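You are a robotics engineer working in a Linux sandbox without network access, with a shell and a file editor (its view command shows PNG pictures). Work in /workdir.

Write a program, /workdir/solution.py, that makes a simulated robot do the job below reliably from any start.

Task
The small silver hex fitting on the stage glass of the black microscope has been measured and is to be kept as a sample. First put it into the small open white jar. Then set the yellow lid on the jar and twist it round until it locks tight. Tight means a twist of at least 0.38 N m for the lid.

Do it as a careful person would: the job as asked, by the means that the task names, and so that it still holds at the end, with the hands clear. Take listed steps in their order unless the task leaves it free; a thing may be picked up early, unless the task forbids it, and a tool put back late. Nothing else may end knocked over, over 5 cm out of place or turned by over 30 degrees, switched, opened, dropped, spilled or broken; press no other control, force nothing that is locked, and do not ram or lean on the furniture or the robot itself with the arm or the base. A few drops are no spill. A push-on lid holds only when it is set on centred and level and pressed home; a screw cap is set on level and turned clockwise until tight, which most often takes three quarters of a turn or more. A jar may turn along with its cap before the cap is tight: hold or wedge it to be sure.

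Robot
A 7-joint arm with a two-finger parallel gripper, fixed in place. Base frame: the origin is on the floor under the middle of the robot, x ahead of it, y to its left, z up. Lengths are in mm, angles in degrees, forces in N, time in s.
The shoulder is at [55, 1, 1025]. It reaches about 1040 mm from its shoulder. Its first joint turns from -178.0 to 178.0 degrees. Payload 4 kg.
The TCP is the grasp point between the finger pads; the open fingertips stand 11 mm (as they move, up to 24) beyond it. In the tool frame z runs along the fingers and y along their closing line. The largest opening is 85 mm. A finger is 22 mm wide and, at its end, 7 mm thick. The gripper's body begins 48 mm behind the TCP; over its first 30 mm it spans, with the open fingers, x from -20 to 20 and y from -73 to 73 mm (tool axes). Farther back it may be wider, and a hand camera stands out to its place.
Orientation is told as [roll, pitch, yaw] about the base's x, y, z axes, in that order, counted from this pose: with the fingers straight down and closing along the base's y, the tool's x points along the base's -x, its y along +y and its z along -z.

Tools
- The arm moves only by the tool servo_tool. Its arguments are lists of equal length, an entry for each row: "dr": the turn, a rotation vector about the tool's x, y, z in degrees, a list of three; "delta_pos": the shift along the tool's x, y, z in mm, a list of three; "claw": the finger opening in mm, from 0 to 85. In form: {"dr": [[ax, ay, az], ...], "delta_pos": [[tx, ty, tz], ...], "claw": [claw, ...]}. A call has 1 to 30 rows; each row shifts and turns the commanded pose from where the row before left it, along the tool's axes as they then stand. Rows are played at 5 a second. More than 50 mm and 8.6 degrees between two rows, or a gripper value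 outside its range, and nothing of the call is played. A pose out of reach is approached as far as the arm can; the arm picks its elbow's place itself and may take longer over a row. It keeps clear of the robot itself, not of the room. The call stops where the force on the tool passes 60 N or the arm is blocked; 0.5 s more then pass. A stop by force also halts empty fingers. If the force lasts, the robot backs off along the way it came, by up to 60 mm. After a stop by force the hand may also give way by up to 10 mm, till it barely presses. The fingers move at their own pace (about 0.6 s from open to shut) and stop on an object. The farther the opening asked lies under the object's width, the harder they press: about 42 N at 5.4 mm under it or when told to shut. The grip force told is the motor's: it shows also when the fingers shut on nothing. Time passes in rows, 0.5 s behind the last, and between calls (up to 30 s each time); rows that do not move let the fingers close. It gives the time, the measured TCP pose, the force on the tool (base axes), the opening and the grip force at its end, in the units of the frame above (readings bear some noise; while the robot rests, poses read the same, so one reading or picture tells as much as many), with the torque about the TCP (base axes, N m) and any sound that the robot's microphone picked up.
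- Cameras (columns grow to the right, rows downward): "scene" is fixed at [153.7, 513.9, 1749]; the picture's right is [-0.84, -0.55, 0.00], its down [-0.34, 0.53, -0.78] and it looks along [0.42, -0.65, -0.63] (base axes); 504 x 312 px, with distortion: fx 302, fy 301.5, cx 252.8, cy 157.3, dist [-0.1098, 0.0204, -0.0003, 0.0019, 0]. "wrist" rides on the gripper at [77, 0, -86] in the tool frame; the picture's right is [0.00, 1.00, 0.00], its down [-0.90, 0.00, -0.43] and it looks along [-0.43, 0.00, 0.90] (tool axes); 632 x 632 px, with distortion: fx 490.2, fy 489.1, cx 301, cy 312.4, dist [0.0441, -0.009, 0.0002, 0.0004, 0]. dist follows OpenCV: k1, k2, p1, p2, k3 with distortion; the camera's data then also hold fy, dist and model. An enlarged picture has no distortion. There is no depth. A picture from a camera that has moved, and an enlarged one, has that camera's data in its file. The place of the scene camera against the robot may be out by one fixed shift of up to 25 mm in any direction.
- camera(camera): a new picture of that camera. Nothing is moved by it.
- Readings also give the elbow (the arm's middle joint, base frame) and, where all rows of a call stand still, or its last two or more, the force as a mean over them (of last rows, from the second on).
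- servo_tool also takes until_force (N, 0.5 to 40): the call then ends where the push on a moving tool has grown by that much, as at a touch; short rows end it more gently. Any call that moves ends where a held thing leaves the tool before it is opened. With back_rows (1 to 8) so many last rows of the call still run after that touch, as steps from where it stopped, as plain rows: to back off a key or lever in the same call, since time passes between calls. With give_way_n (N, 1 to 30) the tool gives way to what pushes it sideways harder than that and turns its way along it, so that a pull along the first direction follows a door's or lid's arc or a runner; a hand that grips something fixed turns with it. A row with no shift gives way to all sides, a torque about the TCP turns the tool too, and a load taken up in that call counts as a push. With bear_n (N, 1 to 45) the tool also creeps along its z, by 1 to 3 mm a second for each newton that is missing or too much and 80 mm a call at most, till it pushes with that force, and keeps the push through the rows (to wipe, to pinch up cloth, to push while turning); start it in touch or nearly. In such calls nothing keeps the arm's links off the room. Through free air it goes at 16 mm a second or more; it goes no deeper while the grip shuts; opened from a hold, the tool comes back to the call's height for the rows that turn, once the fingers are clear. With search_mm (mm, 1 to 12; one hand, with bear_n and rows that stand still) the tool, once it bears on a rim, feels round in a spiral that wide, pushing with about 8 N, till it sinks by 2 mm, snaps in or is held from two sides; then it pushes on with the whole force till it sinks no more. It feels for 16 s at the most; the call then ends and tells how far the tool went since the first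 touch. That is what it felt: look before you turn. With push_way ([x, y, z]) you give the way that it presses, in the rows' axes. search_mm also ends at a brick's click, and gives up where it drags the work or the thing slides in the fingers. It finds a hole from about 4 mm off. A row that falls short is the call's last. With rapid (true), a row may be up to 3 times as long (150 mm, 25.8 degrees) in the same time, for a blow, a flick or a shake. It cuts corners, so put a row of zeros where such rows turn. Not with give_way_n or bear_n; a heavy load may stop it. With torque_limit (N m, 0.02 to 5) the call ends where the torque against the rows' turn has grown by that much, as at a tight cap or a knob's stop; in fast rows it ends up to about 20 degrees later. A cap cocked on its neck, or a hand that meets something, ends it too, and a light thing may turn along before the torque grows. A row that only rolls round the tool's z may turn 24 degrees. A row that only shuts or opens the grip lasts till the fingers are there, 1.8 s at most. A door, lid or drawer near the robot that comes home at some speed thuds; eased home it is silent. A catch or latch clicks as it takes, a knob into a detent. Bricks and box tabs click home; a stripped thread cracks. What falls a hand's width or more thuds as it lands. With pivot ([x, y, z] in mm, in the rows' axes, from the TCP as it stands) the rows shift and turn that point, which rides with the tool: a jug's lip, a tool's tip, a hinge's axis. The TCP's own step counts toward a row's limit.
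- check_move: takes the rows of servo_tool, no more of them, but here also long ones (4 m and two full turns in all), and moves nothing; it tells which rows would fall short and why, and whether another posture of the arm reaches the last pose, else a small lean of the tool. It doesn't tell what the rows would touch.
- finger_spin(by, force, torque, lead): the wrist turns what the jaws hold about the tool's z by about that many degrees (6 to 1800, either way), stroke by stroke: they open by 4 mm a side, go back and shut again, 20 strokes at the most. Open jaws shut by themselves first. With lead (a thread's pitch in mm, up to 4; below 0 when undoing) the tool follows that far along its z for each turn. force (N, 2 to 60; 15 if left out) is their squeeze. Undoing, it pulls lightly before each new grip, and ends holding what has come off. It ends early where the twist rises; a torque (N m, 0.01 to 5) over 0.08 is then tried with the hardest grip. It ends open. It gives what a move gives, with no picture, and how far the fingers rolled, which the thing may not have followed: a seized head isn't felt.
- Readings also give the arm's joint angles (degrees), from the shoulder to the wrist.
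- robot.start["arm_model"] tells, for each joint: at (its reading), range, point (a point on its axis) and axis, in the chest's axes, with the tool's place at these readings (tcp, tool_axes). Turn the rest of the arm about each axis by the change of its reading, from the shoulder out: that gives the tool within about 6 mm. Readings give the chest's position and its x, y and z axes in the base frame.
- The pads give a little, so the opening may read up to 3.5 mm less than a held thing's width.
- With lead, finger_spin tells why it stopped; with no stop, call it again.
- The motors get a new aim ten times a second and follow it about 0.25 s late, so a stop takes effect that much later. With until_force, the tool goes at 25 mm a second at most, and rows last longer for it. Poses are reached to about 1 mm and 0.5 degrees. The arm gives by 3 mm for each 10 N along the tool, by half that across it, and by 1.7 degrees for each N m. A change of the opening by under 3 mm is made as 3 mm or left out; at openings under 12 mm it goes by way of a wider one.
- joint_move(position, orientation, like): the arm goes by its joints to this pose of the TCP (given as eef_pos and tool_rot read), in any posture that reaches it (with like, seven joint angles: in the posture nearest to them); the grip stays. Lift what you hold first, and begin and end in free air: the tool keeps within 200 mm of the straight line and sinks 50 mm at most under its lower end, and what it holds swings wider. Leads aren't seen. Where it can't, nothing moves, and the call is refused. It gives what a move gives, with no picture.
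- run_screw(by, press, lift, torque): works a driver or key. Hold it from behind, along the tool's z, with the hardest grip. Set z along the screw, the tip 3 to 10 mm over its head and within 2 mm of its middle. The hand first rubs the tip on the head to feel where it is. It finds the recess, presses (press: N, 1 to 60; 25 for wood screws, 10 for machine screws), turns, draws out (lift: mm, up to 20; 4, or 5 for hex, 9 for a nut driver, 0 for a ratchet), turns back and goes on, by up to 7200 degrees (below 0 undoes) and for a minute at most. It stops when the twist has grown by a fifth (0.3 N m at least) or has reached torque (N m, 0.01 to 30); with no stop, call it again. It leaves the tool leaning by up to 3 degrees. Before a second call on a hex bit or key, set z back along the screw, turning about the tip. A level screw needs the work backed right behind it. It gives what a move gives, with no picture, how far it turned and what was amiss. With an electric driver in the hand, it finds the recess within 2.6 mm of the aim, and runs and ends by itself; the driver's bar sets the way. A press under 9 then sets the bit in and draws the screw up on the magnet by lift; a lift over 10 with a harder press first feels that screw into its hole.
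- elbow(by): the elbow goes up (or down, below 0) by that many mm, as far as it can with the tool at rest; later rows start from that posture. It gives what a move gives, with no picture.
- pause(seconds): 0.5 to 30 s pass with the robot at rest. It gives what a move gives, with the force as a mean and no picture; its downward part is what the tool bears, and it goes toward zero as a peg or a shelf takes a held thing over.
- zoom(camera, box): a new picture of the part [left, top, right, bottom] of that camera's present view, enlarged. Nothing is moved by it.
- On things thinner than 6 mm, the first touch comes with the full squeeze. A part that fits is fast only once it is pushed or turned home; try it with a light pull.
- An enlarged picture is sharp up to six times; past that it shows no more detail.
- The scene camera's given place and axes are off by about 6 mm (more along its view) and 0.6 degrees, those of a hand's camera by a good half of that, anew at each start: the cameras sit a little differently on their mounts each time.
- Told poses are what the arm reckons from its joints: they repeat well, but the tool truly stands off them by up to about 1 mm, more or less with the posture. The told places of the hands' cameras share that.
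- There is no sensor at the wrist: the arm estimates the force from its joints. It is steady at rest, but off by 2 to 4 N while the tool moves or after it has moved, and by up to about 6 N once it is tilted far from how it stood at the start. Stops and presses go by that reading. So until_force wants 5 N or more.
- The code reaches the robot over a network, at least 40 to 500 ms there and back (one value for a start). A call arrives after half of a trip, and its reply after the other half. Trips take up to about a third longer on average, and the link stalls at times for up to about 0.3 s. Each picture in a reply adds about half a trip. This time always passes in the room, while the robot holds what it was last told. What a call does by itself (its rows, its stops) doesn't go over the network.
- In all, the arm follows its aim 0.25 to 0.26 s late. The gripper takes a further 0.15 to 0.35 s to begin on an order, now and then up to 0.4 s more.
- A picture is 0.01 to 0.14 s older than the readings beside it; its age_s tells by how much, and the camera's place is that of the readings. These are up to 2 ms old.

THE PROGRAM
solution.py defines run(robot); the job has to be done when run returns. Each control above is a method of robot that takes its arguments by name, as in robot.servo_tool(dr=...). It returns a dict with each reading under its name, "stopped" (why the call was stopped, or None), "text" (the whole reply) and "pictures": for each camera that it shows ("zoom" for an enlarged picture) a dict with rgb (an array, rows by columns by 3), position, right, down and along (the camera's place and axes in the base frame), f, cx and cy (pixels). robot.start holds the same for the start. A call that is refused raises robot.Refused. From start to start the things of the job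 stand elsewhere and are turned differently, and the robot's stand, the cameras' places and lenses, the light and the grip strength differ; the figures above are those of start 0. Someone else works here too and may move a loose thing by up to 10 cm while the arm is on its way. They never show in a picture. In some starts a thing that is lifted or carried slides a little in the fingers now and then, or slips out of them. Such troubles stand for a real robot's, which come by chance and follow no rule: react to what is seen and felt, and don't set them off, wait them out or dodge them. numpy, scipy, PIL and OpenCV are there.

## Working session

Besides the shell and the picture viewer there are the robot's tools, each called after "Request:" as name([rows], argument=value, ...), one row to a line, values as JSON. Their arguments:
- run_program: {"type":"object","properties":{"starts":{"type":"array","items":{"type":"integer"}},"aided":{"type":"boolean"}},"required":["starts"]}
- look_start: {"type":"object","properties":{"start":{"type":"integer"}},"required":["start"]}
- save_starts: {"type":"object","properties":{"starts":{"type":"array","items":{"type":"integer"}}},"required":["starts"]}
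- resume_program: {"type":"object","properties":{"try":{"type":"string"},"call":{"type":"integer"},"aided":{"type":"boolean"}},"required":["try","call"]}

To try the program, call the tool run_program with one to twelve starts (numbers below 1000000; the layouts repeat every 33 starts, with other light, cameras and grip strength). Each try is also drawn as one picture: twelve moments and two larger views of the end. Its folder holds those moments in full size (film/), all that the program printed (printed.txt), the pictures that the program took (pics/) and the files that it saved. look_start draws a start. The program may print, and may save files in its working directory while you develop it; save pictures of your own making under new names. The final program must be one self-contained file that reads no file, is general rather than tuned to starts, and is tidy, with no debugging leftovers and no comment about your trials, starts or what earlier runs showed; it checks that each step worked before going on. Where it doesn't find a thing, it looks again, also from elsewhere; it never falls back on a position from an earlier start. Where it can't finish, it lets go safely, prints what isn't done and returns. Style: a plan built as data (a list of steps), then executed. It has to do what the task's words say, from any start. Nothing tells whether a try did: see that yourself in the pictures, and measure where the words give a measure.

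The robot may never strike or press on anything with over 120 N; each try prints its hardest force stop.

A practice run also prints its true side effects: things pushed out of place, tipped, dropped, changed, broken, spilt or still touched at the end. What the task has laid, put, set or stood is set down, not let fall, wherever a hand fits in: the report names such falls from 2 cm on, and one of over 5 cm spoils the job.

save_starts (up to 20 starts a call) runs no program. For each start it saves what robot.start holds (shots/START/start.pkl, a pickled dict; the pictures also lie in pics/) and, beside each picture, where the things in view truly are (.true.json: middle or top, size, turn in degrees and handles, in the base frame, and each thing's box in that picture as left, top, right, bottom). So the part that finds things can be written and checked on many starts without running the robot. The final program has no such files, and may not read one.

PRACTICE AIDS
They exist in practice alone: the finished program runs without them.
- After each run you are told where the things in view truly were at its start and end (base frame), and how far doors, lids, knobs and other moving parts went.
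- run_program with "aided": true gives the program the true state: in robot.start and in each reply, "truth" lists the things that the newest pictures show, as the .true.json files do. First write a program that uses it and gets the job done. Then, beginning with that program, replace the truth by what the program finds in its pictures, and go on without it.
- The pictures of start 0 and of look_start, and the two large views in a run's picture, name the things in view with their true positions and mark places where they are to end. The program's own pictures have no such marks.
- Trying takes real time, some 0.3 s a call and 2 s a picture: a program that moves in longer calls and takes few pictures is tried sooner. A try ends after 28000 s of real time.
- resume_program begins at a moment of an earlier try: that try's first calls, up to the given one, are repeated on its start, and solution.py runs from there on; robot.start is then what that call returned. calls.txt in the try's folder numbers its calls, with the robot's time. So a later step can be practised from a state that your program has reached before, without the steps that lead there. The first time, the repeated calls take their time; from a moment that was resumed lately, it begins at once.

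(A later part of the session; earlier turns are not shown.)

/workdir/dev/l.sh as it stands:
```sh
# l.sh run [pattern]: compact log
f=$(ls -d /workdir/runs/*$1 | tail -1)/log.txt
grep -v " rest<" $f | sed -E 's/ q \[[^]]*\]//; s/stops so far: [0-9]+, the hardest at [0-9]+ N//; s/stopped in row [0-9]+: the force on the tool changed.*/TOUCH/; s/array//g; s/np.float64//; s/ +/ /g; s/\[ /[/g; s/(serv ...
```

Request:
run_program(starts=[27,28,29,30,31,32], aided=true)

```text
start 27: the program ran to its end; ended at 327 s after 169 calls; force stops 0; side effects: none; picture: runs/078_start27/film.png
truly, at the start (base frame, mm): hex fitting middle [664.0, -303.0, 1155.0], turned 135.0 degrees; yellow-lidded specimen jar middle [618.0, 129.0, 943.0], turned -143.0 degrees; lid middle [542.0, 170.0, 921.0], turned -90.0 degrees; measuring microscope stage middle [690.0, -251.0, 1114.0], slid to 0.0 (shut -20.0, open 20.0); measuring microscope cross slide middle [689.0, -250.0, 1062.0], slid to 0.0 (shut -20.0, open 20.0)
truly, at the end (base frame, mm): yellow-lidded specimen jar middle [616.0, 130.0, 943.0], turned 41.0 degrees; lid middle [616.0, 130.0, 968.0], turned -148.0 degrees; measuring microscope lamp dial middle [541.0, -140.0, 978.0], turned to 180.0 degrees (shut 0.0, open 180.0); micrometer case middle [642.0, 370.0, 926.0], turned -90.0 degrees; outside micrometer middle [642.0, 365.0, 935.0], turned -90.0 degrees; third counter unit shallow drawer middle [630.0, 105.0, 766.0], slid to 0.0 (shut 0.0, open 394.0); instrument case middle [892.0, 90.0, 944.0], turned -90.0 degrees; instrument case middle [842.0, 290.0, 927.0], turned -93.0 degrees; measuring microscope cross slide middle [689.0, -250.0, 1062.0], slid to 0.0 (shut -20.0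, open 20.0); measuring microscope stage middle [690.0, -251.0, 1114.0], slid to 0.0 (shut -20.0, open 20.0); measuring microscope front feed screw middle [524.0, -313.0, 1062.0], turned to 0.0 degrees (shut -3600.0, open 3600.0)
truly, parts that move: measuring microscope stage slides from -20 (shut) to 20 (open) mm: 0 at the start, 0 to 0 on the way, 0 at the end; measuring microscope cross slide slides from -20 (shut) to 20 (open) mm: 0 at the start, 0 to 0 on the way, 0 at the end; measuring microscope head slides from 0 (shut) to 40 (open) mm: 10 at the start, 10 to 10 on the way, 10 at the end; measuring microscope front feed screw turns from -3600 (shut) to 3600 (open) degrees: 0 at the start, 0 to 0 on the way, 0 at the end; measuring microscope lamp dial turns from 0 (shut) to 180 (open) degrees: 180 at the start, 180 to 180 on the way, 180 at the end; third counter unit shallow drawer slides from 0 (shut) to 394 (open) mm: 0 at the start, 0 to 0 on the way, 0 at the end; digital indicator data button slides from 0 (shut) to 3 (open) mm: -0 at the start, -0 to -0 on the way, -0 at the end; measuring microscope side feed screw turns from -3600 (shut) to 3600 (open) degrees: 0 at the start, 0 to 0 on the way, 0 at the end

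start 28: the program ran to its end; ended at 2316 s after 646 calls; force stops 0; side effects: scope fitting on the floor; picture: runs/078_start28/film.png
truly, at the start (base frame, mm): hex fitting middle [703.0, -147.0, 1155.0], turned -53.0 degrees; yellow-lidded specimen jar middle [631.0, 134.0, 943.0], turned 81.0 degrees; measuring microscope lamp dial middle [591.0, -90.0, 978.0], turned to 180.0 degrees (shut 0.0, open 180.0); lid middle [573.0, 220.0, 921.0], turned -90.0 degrees; measuring microscope front feed screw middle [574.0, -263.0, 1062.0], turned to 0.0 degrees (shut -3600.0, open 3600.0); measuring microscope stage middle [740.0, -201.0, 1114.0], slid to 0.0 (shut -20.0, open 20.0); measuring microscope cross slide middle [739.0, -200.0, 1062.0], slid to 0.0 (shut -20.0, open 20.0)
truly, at the end (base frame, mm): hex fitting middle [221.0, -148.0, 12.0], turned -13.0 degrees; yellow-lidded specimen jar middle [631.0, 134.0, 943.0], turned 81.0 degrees; measuring microscope front feed screw middle [574.0, -263.0, 1062.0], turned to 0.0 degrees (shut -3600.0, open 3600.0); measuring microscope cross slide middle [739.0, -200.0, 1062.0], slid to 0.0 (shut -20.0, open 20.0); measuring microscope stage middle [740.0, -201.0, 1114.0], slid to 0.0 (shut -20.0, open 20.0); microscope readout middle [724.0, -680.0, 1004.0], turned -90.0 degrees
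truly, parts that move: measuring microscope lamp dial turns from 0 (shut) to 180 (open) degrees: 180 at the start, 180 to 180 on the way, 180 at the end; measuring microscope front feed screw turns from -3600 (shut) to 3600 (open) degrees: 0 at the start, 0 to 0 on the way, 0 at the end; measuring microscope stage slides from -20 (shut) to 20 (open) mm: 0 at the start, 0 to 0 on the way, 0 at the end; measuring microscope cross slide slides from -20 (shut) to 20 (open) mm: 0 at the start, 0 to 0 on the way, 0 at the end; measuring microscope head slides from 0 (shut) to 40 (open) mm: 10 at the start, 10 to 10 on the way, 10 at the end; third counter unit shallow drawer slides from 0 (shut) to 394 (open) mm: 0 at the start, 0 to 0 on the way, 0 at the end; measuring microscope side feed screw turns from -3600 (shut) to 3600 (open) degrees: 0 at the start, 0 to 0 on the way, 0 at the end; measuring microscope focus screw turns from 0 (shut) to 1440 (open) degrees: 360 at the start, 360 to 360 on the way, 360 at the end

start 29: the program ran to its end; ended at 445 s after 207 calls; force stops 0; side effects: none; picture: runs/078_start29/film.png
truly, at the start (base frame, mm): hex fitting middle [768.0, 40.0, 1155.0], turned 116.0 degrees; yellow-lidded specimen jar middle [578.0, 225.0, 943.0], turned 66.0 degrees; measuring microscope lamp dial middle [552.0, 0.0, 978.0], turned to 180.0 degrees (shut 0.0, open 180.0); measuring microscope front feed screw middle [662.0, -134.0, 1062.0], turned to 0.0 degrees (shut -3600.0, open 3600.0); measuring microscope stage middle [736.0, 28.0, 1114.0], slid to 0.0 (shut -20.0, open 20.0); measuring microscope cross slide middle [735.0, 27.0, 1062.0], slid to 0.0 (shut -20.0, open 20.0); lid middle [332.0, 163.0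, 921.0], turned -45.0 degrees; measuring microscope head middle [767.0, 60.0, 1423.0], slid to 10.0 (shut 0.0, open 40.0); measuring microscope side feed screw middle [926.0, -158.0, 1124.0], turned to 0.0 degrees (shut -3600.0, open 3600.0)
truly, at the end (base frame, mm): yellow-lidded specimen jar middle [579.0, 225.0, 943.0], turned -167.0 degrees; lid middle [579.0, 225.0, 968.0], turned -177.0 degrees; instrument case middle [636.0, 353.0, 944.0], turned -45.0 degrees; measuring microscope cross slide middle [735.0, 27.0, 1062.0], slid to 0.0 (shut -20.0, open 20.0); measuring microscope stage middle [736.0, 28.0, 1114.0], slid to 0.0 (shut -20.0, open 20.0); instrument case middle [460.0, 460.0, 927.0], turned -48.0 degrees; micrometer case middle [262.0, 375.0, 926.0], turned -45.0 degrees; measuring microscope front feed screw middle [662.0, -134.0, 1062.0], turned to 0.0 degrees (shut -3600.0, open 3600.0); measuring microscope head middle [767.0, 60.0, 1423.0], slid to 10.0 (shut 0.0, open 40.0)
truly, parts that move: measuring microscope lamp dial turns from 0 (shut) to 180 (open) degrees: 180 at the start, 180 to 180 on the way, 180 at the end; measuring microscope front feed screw turns from -3600 (shut) to 3600 (open) degrees: 0 at the start, 0 to 0 on the way, 0 at the end; measuring microscope stage slides from -20 (shut) to 20 (open) mm: 0 at the start, 0 to 0 on the way, 0 at the end; measuring microscope cross slide slides from -20 (shut) to 20 (open) mm: 0 at the start, 0 to 0 on the way, 0 at the end; measuring microscope head slides from 0 (shut) to 40 (open) mm: 10 at the start, 10 to 10 on the way, 10 at the end; measuring microscope side feed screw turns from -3600 (shut) to 3600 (open) degrees: 0 at the start, 0 to 0 on the way, 0 at the end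; third counter unit shallow drawer slides from 0 (shut) to 394 (open) mm: 0 at the start, 0 to 0 on the way, 0 at the end

start 30: the program ran to its end; ended at 661 s after 288 calls; force stops 0; side effects: none; picture: runs/078_start30/film.png
truly, at the start (base frame, mm): hex fitting middle [704.0, -258.0, 1155.0], turned 63.0 degrees; yellow-lidded specimen jar middle [536.0, -32.0, 943.0], turned 72.0 degrees; measuring microscope lamp dial middle [541.0, -140.0, 978.0], turned to 180.0 degrees (shut 0.0, open 180.0); measuring microscope front feed screw middle [524.0, -313.0, 1062.0], turned to 0.0 degrees (shut -3600.0, open 3600.0); lid middle [560.0, 170.0, 921.0], turned -90.0 degrees; measuring microscope stage middle [690.0, -251.0, 1114.0], slid to 0.0 (shut -20.0, open 20.0); measuring microscope cross slide middle [689.0, -250.0, 1062.0], slid to 0.0 (shut -20.0, open 20.0)
truly, at the end (base frame, mm): yellow-lidded specimen jar middle [539.0, -31.0, 943.0], turned -176.0 degrees; lid middle [539.0, -31.0, 968.0], turned -166.0 degrees; measuring microscope lamp dial middle [541.0, -140.0, 978.0], turned to 180.0 degrees (shut 0.0, open 180.0); measuring microscope cross slide middle [689.0, -250.0, 1062.0], slid to 0.0 (shut -20.0, open 20.0); measuring microscope stage middle [690.0, -251.0, 1114.0], slid to 0.0 (shut -20.0, open 20.0); measuring microscope front feed screw middle [524.0, -313.0, 1062.0], turned to 0.0 degrees (shut -3600.0, open 3600.0); micrometer case middle [660.0, 370.0, 926.0], turned -90.0 degrees; instrument case middle [919.0, 90.0, 944.0], turned -87.0 degrees
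truly, parts that move: measuring microscope lamp dial turns from 0 (shut) to 180 (open) degrees: 180 at the start, 180 to 180 on the way, 180 at the end; measuring microscope front feed screw turns from -3600 (shut) to 3600 (open) degrees: 0 at the start, 0 to 0 on the way, 0 at the end; measuring microscope stage slides from -20 (shut) to 20 (open) mm: 0 at the start, 0 to 0 on the way, 0 at the end; measuring microscope cross slide slides from -20 (shut) to 20 (open) mm: 0 at the start, 0 to 0 on the way, 0 at the end; measuring microscope head slides from 0 (shut) to 40 (open) mm: 10 at the start, 10 to 10 on the way, 10 at the end; third counter unit shallow drawer slides from 0 (shut) to 394 (open) mm: 0 at the start, 0 to 0 on the way, 0 at the end; measuring microscope side feed screw turns from -3600 (shut) to 3600 (open) degrees: 0 at the start, 0 to 0 on the way, 0 at the end

start 31: the program ran to its end; ended at 203 s after 108 calls; force stops 1, the hardest at 62 N; side effects: specimen jar yellow tipped; specimen jar yellow was pushed out of place; picture: runs/078_start31/film.png
truly, at the start (base frame, mm): hex fitting middle [620.0, -166.0, 1155.0], turned -71.0 degrees; yellow-lidded specimen jar middle [469.0, 227.0, 943.0], turned 124.0 degrees; measuring microscope lamp dial middle [491.0, -90.0, 978.0], turned to 180.0 degrees (shut 0.0, open 180.0); measuring microscope stage middle [640.0, -201.0, 1114.0], slid to 0.0 (shut -20.0, open 20.0); measuring microscope front feed screw middle [474.0, -263.0, 1062.0], turned to 0.0 degrees (shut -3600.0, open 3600.0); measuring microscope cross slide middle [639.0, -200.0, 1062.0], slid to 0.0 (shut -20.0, open 20.0); measuring microscope head middle [685.0, -200.0, 1423.0], slid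 to 10.0 (shut 0.0, open 40.0); fourth counter unit shallow drawer middle [580.0, -310.0, 765.0], slid to 0.0 (shut 0.0, open 394.0); third counter unit shallow drawer middle [580.0, 155.0, 766.0], slid to 0.0 (shut 0.0, open 394.0)
truly, at the end (base frame, mm): hex fitting middle [504.0, 15.0, 926.0], turned -55.0 degrees; yellow-lidded specimen jar middle [498.0, 241.0, 941.0], turned -44.0 degrees; lid middle [450.0, 325.0, 921.0], turned -90.0 degrees; measuring microscope lamp dial middle [491.0, -90.0, 978.0], turned to 180.0 degrees (shut 0.0, open 180.0); instrument case middle [800.0, 245.0, 944.0], turned -90.0 degrees; micrometer case middle [550.0, 525.0, 926.0], turned -90.0 degrees; outside micrometer middle [550.0, 520.0, 935.0], turned -90.0 degrees; measuring microscope cross slide middle [639.0, -200.0, 1062.0], slid to 0.0 (shut -20.0, open 20.0); measuring microscope front feed screw middle [474.0, -263.0, 1062.0], turned to 0.0 degrees (shut -3600.0, open 3600.0); measuring microscope stage middle [640.0, -201.0, 1114.0], slid to 0.0 (shut -20.0, open 20.0); instrument case middle [749.0, 445.0, 927.0], turned -92.0 degrees
truly, parts that move: measuring microscope lamp dial turns from 0 (shut) to 180 (open) degrees: 180 at the start, 180 to 180 on the way, 180 at the end; measuring microscope stage slides from -20 (shut) to 20 (open) mm: 0 at the start, 0 to 0 on the way, 0 at the end; measuring microscope front feed screw turns from -3600 (shut) to 3600 (open) degrees: 0 at the start, 0 to 0 on the way, 0 at the end; measuring microscope cross slide slides from -20 (shut) to 20 (open) mm: 0 at the start, 0 to 0 on the way, 0 at the end; measuring microscope head slides from 0 (shut) to 40 (open) mm: 10 at the start, 10 to 10 on the way, 10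 at the end; fourth counter unit shallow drawer slides from 0 (shut) to 394 (open) mm: 0 at the start, 0 to 0 on the way, 0 at the end; third counter unit shallow drawer slides from 0 (shut) to 394 (open) mm: 0 at the start, 0 to 0 on the way, 0 at the end; measuring microscope side feed screw turns from -3600 (shut) to 3600 (open) degrees: 0 at the start, 0 to 0 on the way, 0 at the end

start 32: the program ran to its end; ended at 420 s after 199 calls; force stops 0; side effects: none; picture: runs/078_start32/film.png
truly, at the start (base frame, mm): hex fitting middle [642.0, -228.0, 1155.0], turned -146.0 degrees; yellow-lidded specimen jar middle [475.0, 354.0, 943.0], turned -39.0 degrees; measuring microscope lamp dial middle [541.0, -140.0, 978.0], turned to 180.0 degrees (shut 0.0, open 180.0); measuring microscope front feed screw middle [524.0, -313.0, 1062.0], turned to 0.0 degrees (shut -3600.0, open 3600.0); lid middle [500.0, 234.0, 921.0], turned -90.0 degrees; measuring microscope stage middle [690.0, -251.0, 1114.0], slid to 0.0 (shut -20.0, open 20.0); measuring microscope cross slide middle [689.0, -250.0, 1062.0], slid to 0.0 (shut -20.0, open 20.0)
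truly, at the end (base frame, mm): yellow-lidded specimen jar middle [474.0, 354.0, 943.0], turned 166.0 degrees; lid middle [474.0, 354.0, 968.0], turned -84.0 degrees; outside micrometer middle [600.0, 429.0, 935.0], turned -90.0 degrees; micrometer case middle [600.0, 434.0, 926.0], turned -90.0 degrees; instrument case middle [800.0, 354.0, 927.0], turned -93.0 degrees
truly, parts that move: measuring microscope lamp dial turns from 0 (shut) to 180 (open) degrees: 180 at the start, 180 to 180 on the way, 180 at the end; measuring microscope front feed screw turns from -3600 (shut) to 3600 (open) degrees: 0 at the start, 0 to 0 on the way, 0 at the end; measuring microscope stage slides from -20 (shut) to 20 (open) mm: 0 at the start, 0 to 0 on the way, 0 at the end; measuring microscope cross slide slides from -20 (shut) to 20 (open) mm: 0 at the start, 0 to 0 on the way, 0 at the end; measuring microscope head slides from 0 (shut) to 40 (open) mm: 10 at the start, 10 to 10 on the way, 10 at the end; third counter unit shallow drawer slides from 0 (shut) to 394 (open) mm: 0 at the start, 0 to 0 on the way, 0 at the end; measuring microscope side feed screw turns from -3600 (shut) to 3600 (open) degrees: 0 at the start, 0 to 0 on the way, 0 at the end; fourth counter unit shallow drawer slides from 0 (shut) to 394 (open) mm: 0 at the start, 0 to 0 on the way, 0 at the end
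```

```bash
cd /workdir; python dev/sum.py 078 | cut -c1-520; echo; sh dev/l.sh 078_start28 "." 170 | sed -n '/STEP take the fit/,$p' | head -30; echo; sh dev/l.sh 078_start31 "." 190 | sed -n '/STEP take the fit/,$p' | grep -v "swing<\|grip<look\|grip<seek" | head -70
```

```text
078_start27 fsftpfftsrwttB grip 38 fill 0.17 REL -175 171 +14 DONE | put the fitting into the jar: the jar is not where it was | T 0.52 N m. | T 0.54 N m.
078_start28 fsftftpfftpfffffff grip 0 fill 0.02,0.02,0.02,0.02,0.02,0.02,0.02,0.02 REL None None  FAIL | take the fitting: the fitting is not as it was | put the fitting into the jar:  (stopped in row 1: the held thing left the tool) | put the fitting into the jar:  (stopped in row 4: the held thing left the tool) | find the fitting: the fitting is not to be seen | find the fitting: the fitting is not to be seen | find the fitting: the fitting is not to be seen | find the fitting: the fitting is not to be seen | fi
078_start29 fsmftpfmftsrwttB grip 21 fill 0.15 REL 2 -10 +12 DONE | put the fitting into the jar: the jar is not where it was | T 0.52 N m. | T 0.51 N m.
078_start30 fsmftpfftffsfsfftptsrwttB grip 26 fill 0.03,0.03,0.03,0.03,0.23 REL 23 10 +13 DONE | put the fitting into the jar:  (stopped in row 10: the held thing left the tool) | take the fitting:  (stopped in row 3: the held thing left the tool) | shift the fitting to where it can be taken: the fingers did not shut on the fitting | shift the fitting to where it can be taken:  (stopped in row 3: the held thing left the tool) | T 0.44 N m. | T 0.57 N m.
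078_start31 fsftpfffmfspfffffff grip 39 fill 0.02 REL None None  FAIL | put the fitting into the jar:  (stopped in row 5: the held thing left the tool) | find the fitting: the jar is not where it was | shift the fitting to where it can be taken: there is no room for the hand | put the fitting into the jar: the jar is not where it was | find the jar: there is no room for the hand | find the jar: there is no room for the hand | find the jar: there is no room for the hand | find the jar: there is no room for the hand 
078_start32 fsfmftptftsrwttB grip 30 fill 0.17 REL 125 110 +15 DONE | take the lid: the lid is not where it was | T 0.51 N m. | T 0.53 N m.

STEP take the fitting call 27
28 t67 grip<grasp_fitting<take_fitting [641.6 -119.6 1241.2] h-41.8 t64.9 r0.0 F [-0.7 -0.9 -0.9] Tz 0.27 g 38.5 0.1 
29 t69 swing<swing_to<go [675.1 -92.5 1200.7] h-62.8 t62.0 r-0.2 F [-0.2 -0.2 -1. ] Tz 0.23 g 38.5 0.0 
31 PIC 8 grasp_fitting<take_fitting<action fit[671, -107, 1155]y-50t0 jar[631, 134, 943]y81t0 lid[573, 220, 921]y-90t0
 find_fitting None [0.21, 99.0] 0.5s
take the fitting: the fitting is not as it was
32 t73 recover [675.1 -92.4 1200.6] h-62.8 t61.9 r-0.2 F [-0.2 -0.3 -1.1] Tz 0.26 g 38.5 0.1 
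STEP find the fitting call 32
33 t74 grip<look_down_on_jar<locate_fitting [675.1 -92.4 1200.6] h-62.8 t61.9 r-0.2 F [-0.3 -0.2 -1.1] Tz 0.25 g 62.5 0.0 
34 t77 swing<swing_to<go [567.4 137.6 1239.4] h-29.9 t50.1 r0.1 F [0.3 1.4 0.3] Tz -0.07 g 62.5 0.0 
35 t82 swing<swing_to<go [587.6 124.1 1029.7] h13.0 t0.4 r0.3 F [1. -0.2 -1.5] Tz -0.05 g 62.5 0.1 
37 PIC 9 look_down_on_jar<locate_fitting<action fit[671, -107, 1155]y-50t0 jar[631, 134, 943]y81t0 lid[573, 220, 921]y-90t0
 find_jar [630.7 133.9 972. ] [0.8] 0.1s
 jar_is_filled False [0.02] 0.0s
38 t84 grip<seek<locate_fitting [587.6 124.5 1030.3] h13.3 t0.2 r0.2 F [1.1 1.2 -0.3] Tz -0.06 g 85.1 0.0 
39 t90 swing<swing_to<go [567.9 137.4 1240.5] h-29.9 t50.0 r0.1 F [-0.1 0.9 0.4] Tz -0.1 g 85.1 0.0 
40 t92 swing<swing_to<go [646.1 -35.9 1241.1] h-62.9 t64.8 r-0.1 F [-0.4 1.1 -0.1] Tz 0.02 g 85.1 0.1 
42 PIC 10 seek<locate_fitting<action fit[671, -107, 1155]y-50t0 jar[631, 134, 943]y81t0 lid[573, 220, 921]y-90t0
 find_glass (([740.9, -201.9, 0. ]), (-0.8)) [0.62, 0.59, 0.22, 0.52] 0.5s
 pick_out_fitting (([670.8, -107.1, 1155. ]), 'axis', ([0., 0.])) [0.73] 0.7s
STEP take the fitting call 42
43 t97 grip<grasp_fitting<take_fitting [646.1 -35.6 1241.5] h-62.8 t64.8 r-0.1 F [-0.4 0.9 -0.2] Tz 0.02 g 37.6 0.0 
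44 t98 swing<swing_to<go [639.8 -53.9 1200.7] h-59.9 t62.1 r-0.2 F [-0.2 0.4 -0.6] Tz 0.08 g 37.6 0.0 
46 PIC 11 grasp_fitting<take_fitting<action fit[671, -107, 1155]y-50t0 jar[631, 134, 943]y81t0 lid[573, 220, 921]y-90t0
 find_fitting (([670.8, -107.1, 1155. ]), 'axis', ([0., 0.])) [0.74, 0.0] 0.5s
47 t102 move<grasp_fitting<take_fitting [650.8 -73.1 1189. ] h-60.0 t62.1 r0.3 F [-1.7 -1.2 -0.7] Tz 0.18 g 37.6 0.2 
48 t104 move<settle<grasp_fitting [664.1 -95.5 1175. ] h-60.1 t62.0 r-0.1 F [0. -0.7 0.6] Tz 0.13 g 37.6 0.0 
49 t105 grip<take<grasp_fitting [664.1 -95.3 1175. ] h-60.1 t62.0 r-0.1 F [-0.4 -0.8 0.7] Tz 0.13 g 20.0 44.8 
50 t106 move<grasp_fitting<take_fitting [665.1 -95.8 1180.2] h-59.8 t61.9 r-0.0 F [-1.2 -0.7 -1.6] Tz 0.33 g 20.0 45.0 
51 t107 move<grasp_fitting<take_fitting [642.2 -57. 1204.1] h-59.7 t62.0 r-0.0 F [-0.7 -0.4 -1.6] Tz 0.27 g 8.4 2.3 

STEP take the fitting call 26
27 t63 grip<grasp_fitting<take_fitting [550.1 -113.4 1241.6] h-44.2 t65.0 r-0.1 F [1.5 2.3 1.6] Tz -0.29 g 38.4 0.0 
30 PIC 8 grasp_fitting<take_fitting<action fit[620, -166, 1155]y-71t0 jar[469, 227, 943]y124t0
 find_fitting (([619.9, -166.2, 1155. ]), 'axis', ([0., 0.])) [0.73, 0.0] 0.6s
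31 t68 move<grasp_fitting<take_fitting [603.9 -129.6 1188. ] h-66.5 t62.2 r-0.1 F [1.6 1.5 0.8] Tz -0.12 g 38.4 0.2 
32 t70 move<settle<grasp_fitting [614.4 -154.5 1175.7] h-66.5 t61.8 r0.2 F [0. 2.1 1.1] Tz 0.09 g 38.4 0.0 
33 t72 grip<take<grasp_fitting [614.7 -154.2 1175.8] h-66.6 t61.8 r0.2 F [0.4 1.7 1.1] Tz 0.13 g 20.0 38.9 
34 t72 move<grasp_fitting<take_fitting [614.7 -154.2 1180. ] h-66.5 t61.7 r0.1 F [0.2 0.8 0.1] Tz 0.02 g 20.0 39.2 
35 t74 move<grasp_fitting<take_fitting [596.8 -112.9 1203.1] h-66.6 t61.7 r0.2 F [0.9 1.7 -0.2] Tz -0.15 g 20.0 38.7 
STEP put the fitting into the jar call 35
36 t76 move<go<bottle_fitting [572.3 -36.4 1203.7] h-39.2 t50.3 r6.0 F [0.4 1.2 -0.6] Tz -0.03 g 0.0 31.2 stopped in row 5: the held thing left the tool; the commanded pose is now the measur
put the fitting into the jar: the arm did not get there (stopped in row 5: the held thing left the tool; the commanded pose is now the measured one)
37 t77 recover [572.3 -36.5 1203.7] h-39.3 t50.2 r5.9 F [0.3 0.8 -0.3] Tz -0.02 g 0.0 31.5 
STEP find the jar call 37
42 PIC 9 seek<locate_jar<action fit[627, -74, 1152]y-79t99 jar[469, 227, 943]y124t0 lid[450, 325, 921]y-90t0
 find_jar [468.1 227.4 972. ] [0.78] 0.5s
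STEP find the fitting call 42
46 PIC 10 look_down_on_jar<locate_fitting<action fit[627, -74, 1152]y-79t99 jar[419, 252, 943]y118t0 lid[450, 325, 921]y-90t0
 find_jar None [0.1] 0.1s
find the fitting: the jar is not where it was
47 t92 recover [429.1 205.6 1029.8] h29.1 t0.1 r-0.0 F [-0.4 1.7 1.2] Tz 0.18 g 62.4 0.2 
STEP find the jar call 47
51 PIC 11 seek<locate_jar<action fit[627, -74, 1152]y-79t99 jar[419, 252, 943]y118t0 lid[450, 325, 921]y-90t0
 find_jar [419. 252.1 972. ] [0.78] 0.6s
STEP make room round the jar call 51
52 t103 grip<carry_jar<move_jar [466.5 229.6 1076.2] h-50.7 t15.0 r0.0 F [-2.4 1.6 -0.7] Tz 0.07 g 60.5 0.0 
55 PIC 12 carry_jar<move_jar<make_room<action fit[627, -74, 1152]y-79t99 jar[419, 252, 943]y118t0 lid[450, 325, 921]y-90t0
 find_jar [418.2 252.3 972. ] [0.79] 0.1s
56 t110 move<carry_jar<move_jar [381.9 252. 1034.8] h0.3 t30.2 r0.1 F [0.1 1.5 0.6] Tz 0.01 g 60.5 0.0 
58 PIC 13 carry_jar<move_jar<make_room<action fit[627, -74, 1152]y-79t99 jar[419, 252, 943]y118t0 lid[450, 325, 921]y-90t0
 find_jar [418.7 252.5 972. ] [0.72] 0.1s
59 t114 move<settle<carry_jar [411.8 252.1 982.3] h-0.0 t30.1 r-0.3 F [0.9 2.1 -0.1] Tz -0.09 g 60.5 0.0 
60 t116 grip<take<carry_jar [411.8 252.1 982.4] h-0.0 t30.1 r-0.3 F [0.7 1.8 0.3] Tz -0.05 g 41.6 38.6 
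61 t117 move<carry_jar<move_jar [412.2 252.5 994.7] h-0.0 t30.1 r-0.3 F [0.9 1.7 -0.1] Tz 0.06 g 41.6 39.1 
62 t118 move<carry_jar<move_jar [440. 207.1 994.4] h0.5 t30.0 r-0.1 F [-0.8 1.3 -0.2] Tz -0.06 g 41.6 38.7 
63 t121 feel<lower_jar<set_jar_down [439.4 207.4 982.5] h0.5 t30.0 r-0.1 F [0.6 1.3 2.1] Tz -0.05 g 41.6 38.9 TOUCH
64 t122 grip<release<set_jar_down [439.4 207.4 982.5] h0.4 t30.0 r-0.1 F [0.5 1.2 1.5] Tz -0.04 g 56.3 0.0 
65 t124 move<set_jar_down<move_jar [409.5 207. 1034.7] h0.3 t29.9 r0.0 F [1.4 2.8 -0.6] Tz -0.1 g 56.3 0.1 
67 PIC 14 set_jar_down<move_jar<make_room<action fit[627, -74, 1152]y-79t99 jar[447, 207, 943]y118t0 lid[450, 325, 921]y-90t0
 find_jar [446. 207.6 972. ] [0.73] 0.1s
68 t126 move<set_jar_down<move_jar [410. 207.1 1084.8] h0.3 t29.9 r0.0 F [0.8 1.8 -1. ] Tz -0.12 g 56.3 0.1 
STEP find the fitting call 68
72 PIC 15 look_down_on_jar<locate_fitting<action fit[627, -74, 1152]y-79t99 jar[447, 207, 943]y118t0 lid[450, 325, 921]y-90t0
 find_jar [446.2 207.4 972. ] [0.78] 0.1s
 jar_is_filled False [0.02] 0.0s
76 PIC 16 seek<locate_fitting<action fit[627, -74, 1152]y-79t99 jar[447, 207, 943]y118t0 lid[450, 325, 921]y-90t0
 find_glass (([639., -200., 0.]), (0.9)) [0.66, 0.6, 0.19, 0.51] 0.5s
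 pick_out_fitting (([626.9, -74.6, 1152.2]), 'axis', ([56. , 7.9])) [0.61] 0.7s
STEP shift the fitting to where it can be taken call 76
77 t144 grip<grasp_fitting<shift_fitting [505.1 59.1 1241.3] h-54.8 t65.1 r-0.0 F [0.3 1.5 0.8] Tz -0.15 g 50.4 0.0 
80 PIC 17 grasp_fitting<shift_fitting<action fit[627, -74, 1152]y-79t99 jar[447, 207, 943]y118t0
 find_fitting (([626.9, -73.5, 1152.2]), 'axis', ([55.4, 11.8])) [0.63, 99.0] 0.4s
81 t149 move<grasp_fitting<shift_fitting [618.1 -32.3 1182.6] h-77.6 t75.2 r-0.1 F [2.5 0.9 2.1] Tz -0.37 g 50.4 0.0 
82 t151 move<settle<grasp_fitting [624. -59.6 1175. ] h-77.7 t74.7 r-0.1 F [1.6 0.9 2.4] Tz -0.17 g 50.4 0.0 
83 t153 grip<take<grasp_fitting [624.1 -59.8 1175.1] h-77.6 t74.7 r-0.1 F [1.6 0.8 2.6] Tz -0.27 g 30.4 39.2 
84 t154 move<grasp_fitting<shift_fitting [623.4 -60.3 1180.6] h-77.7 t75.1 r-0.1 F [2.6 1. -0.4] Tz -0.22 g 30.4 38.5 
85 t155 move<grasp_fitting<shift_fitting [613.6 -12.6 1193.3] h-77.7 t75.2 r-0.1 F [0.5 2.1 1.3] Tz -0.23 g 30.4 38.8 
shift the fitting to where it can be taken: there is no room for the hand
86 t156 recover [613.6 -12.8 1193.2] h-77.7 t75.1 r-0.1 F [0.4 2. 1.1] Tz -0.2 g 30.4 38.8 
STEP put the fitting into the jar call 86
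87 t165 move<go<bottle_fitting [428.7 112. 1160.4] h103.7 t6.5 r-4.1 F [0.6 2. -1.4] Tz 0.13 g 30.1 38.5 
88 t170 move<go<bottle_fitting [476.3 133.1 1008. ] h129.4 t92.7 r-56.6 F [2.4 1.7 -0.1] Tz -0.39 g 30.1 38.5 
90 PIC 18 bottle_fitting<action fit[504, 138, 1012]y-48t5 jar[498, 241, 941]y-44t103 lid[450, 325, 921]y-90t0
 find_jar None [0.0] 0.0s
put the fitting into the jar: the jar is not where it was
91 t172 recover [476.4 132.9 1008.2] h129.5 t92.7 r-56.6 F [2.2 1.7 0. ] Tz -0.36 g 30.1 38.6 
92 t174 back_off<recover [476.5 132.6 1038.1] h128.4 t93.0 r-56.5 F [1.2 1.9 0.2] Tz -0.23 g 30.1 38.4 
STEP find the jar call 92
find the jar: there is no room for the hand
93 t176 recover [476.6 132.6 1038. ] h128.4 t93.0 r-56.5 F [1.1 1.9 -0.1] Tz -0.21 g 30.1 37.7 
```

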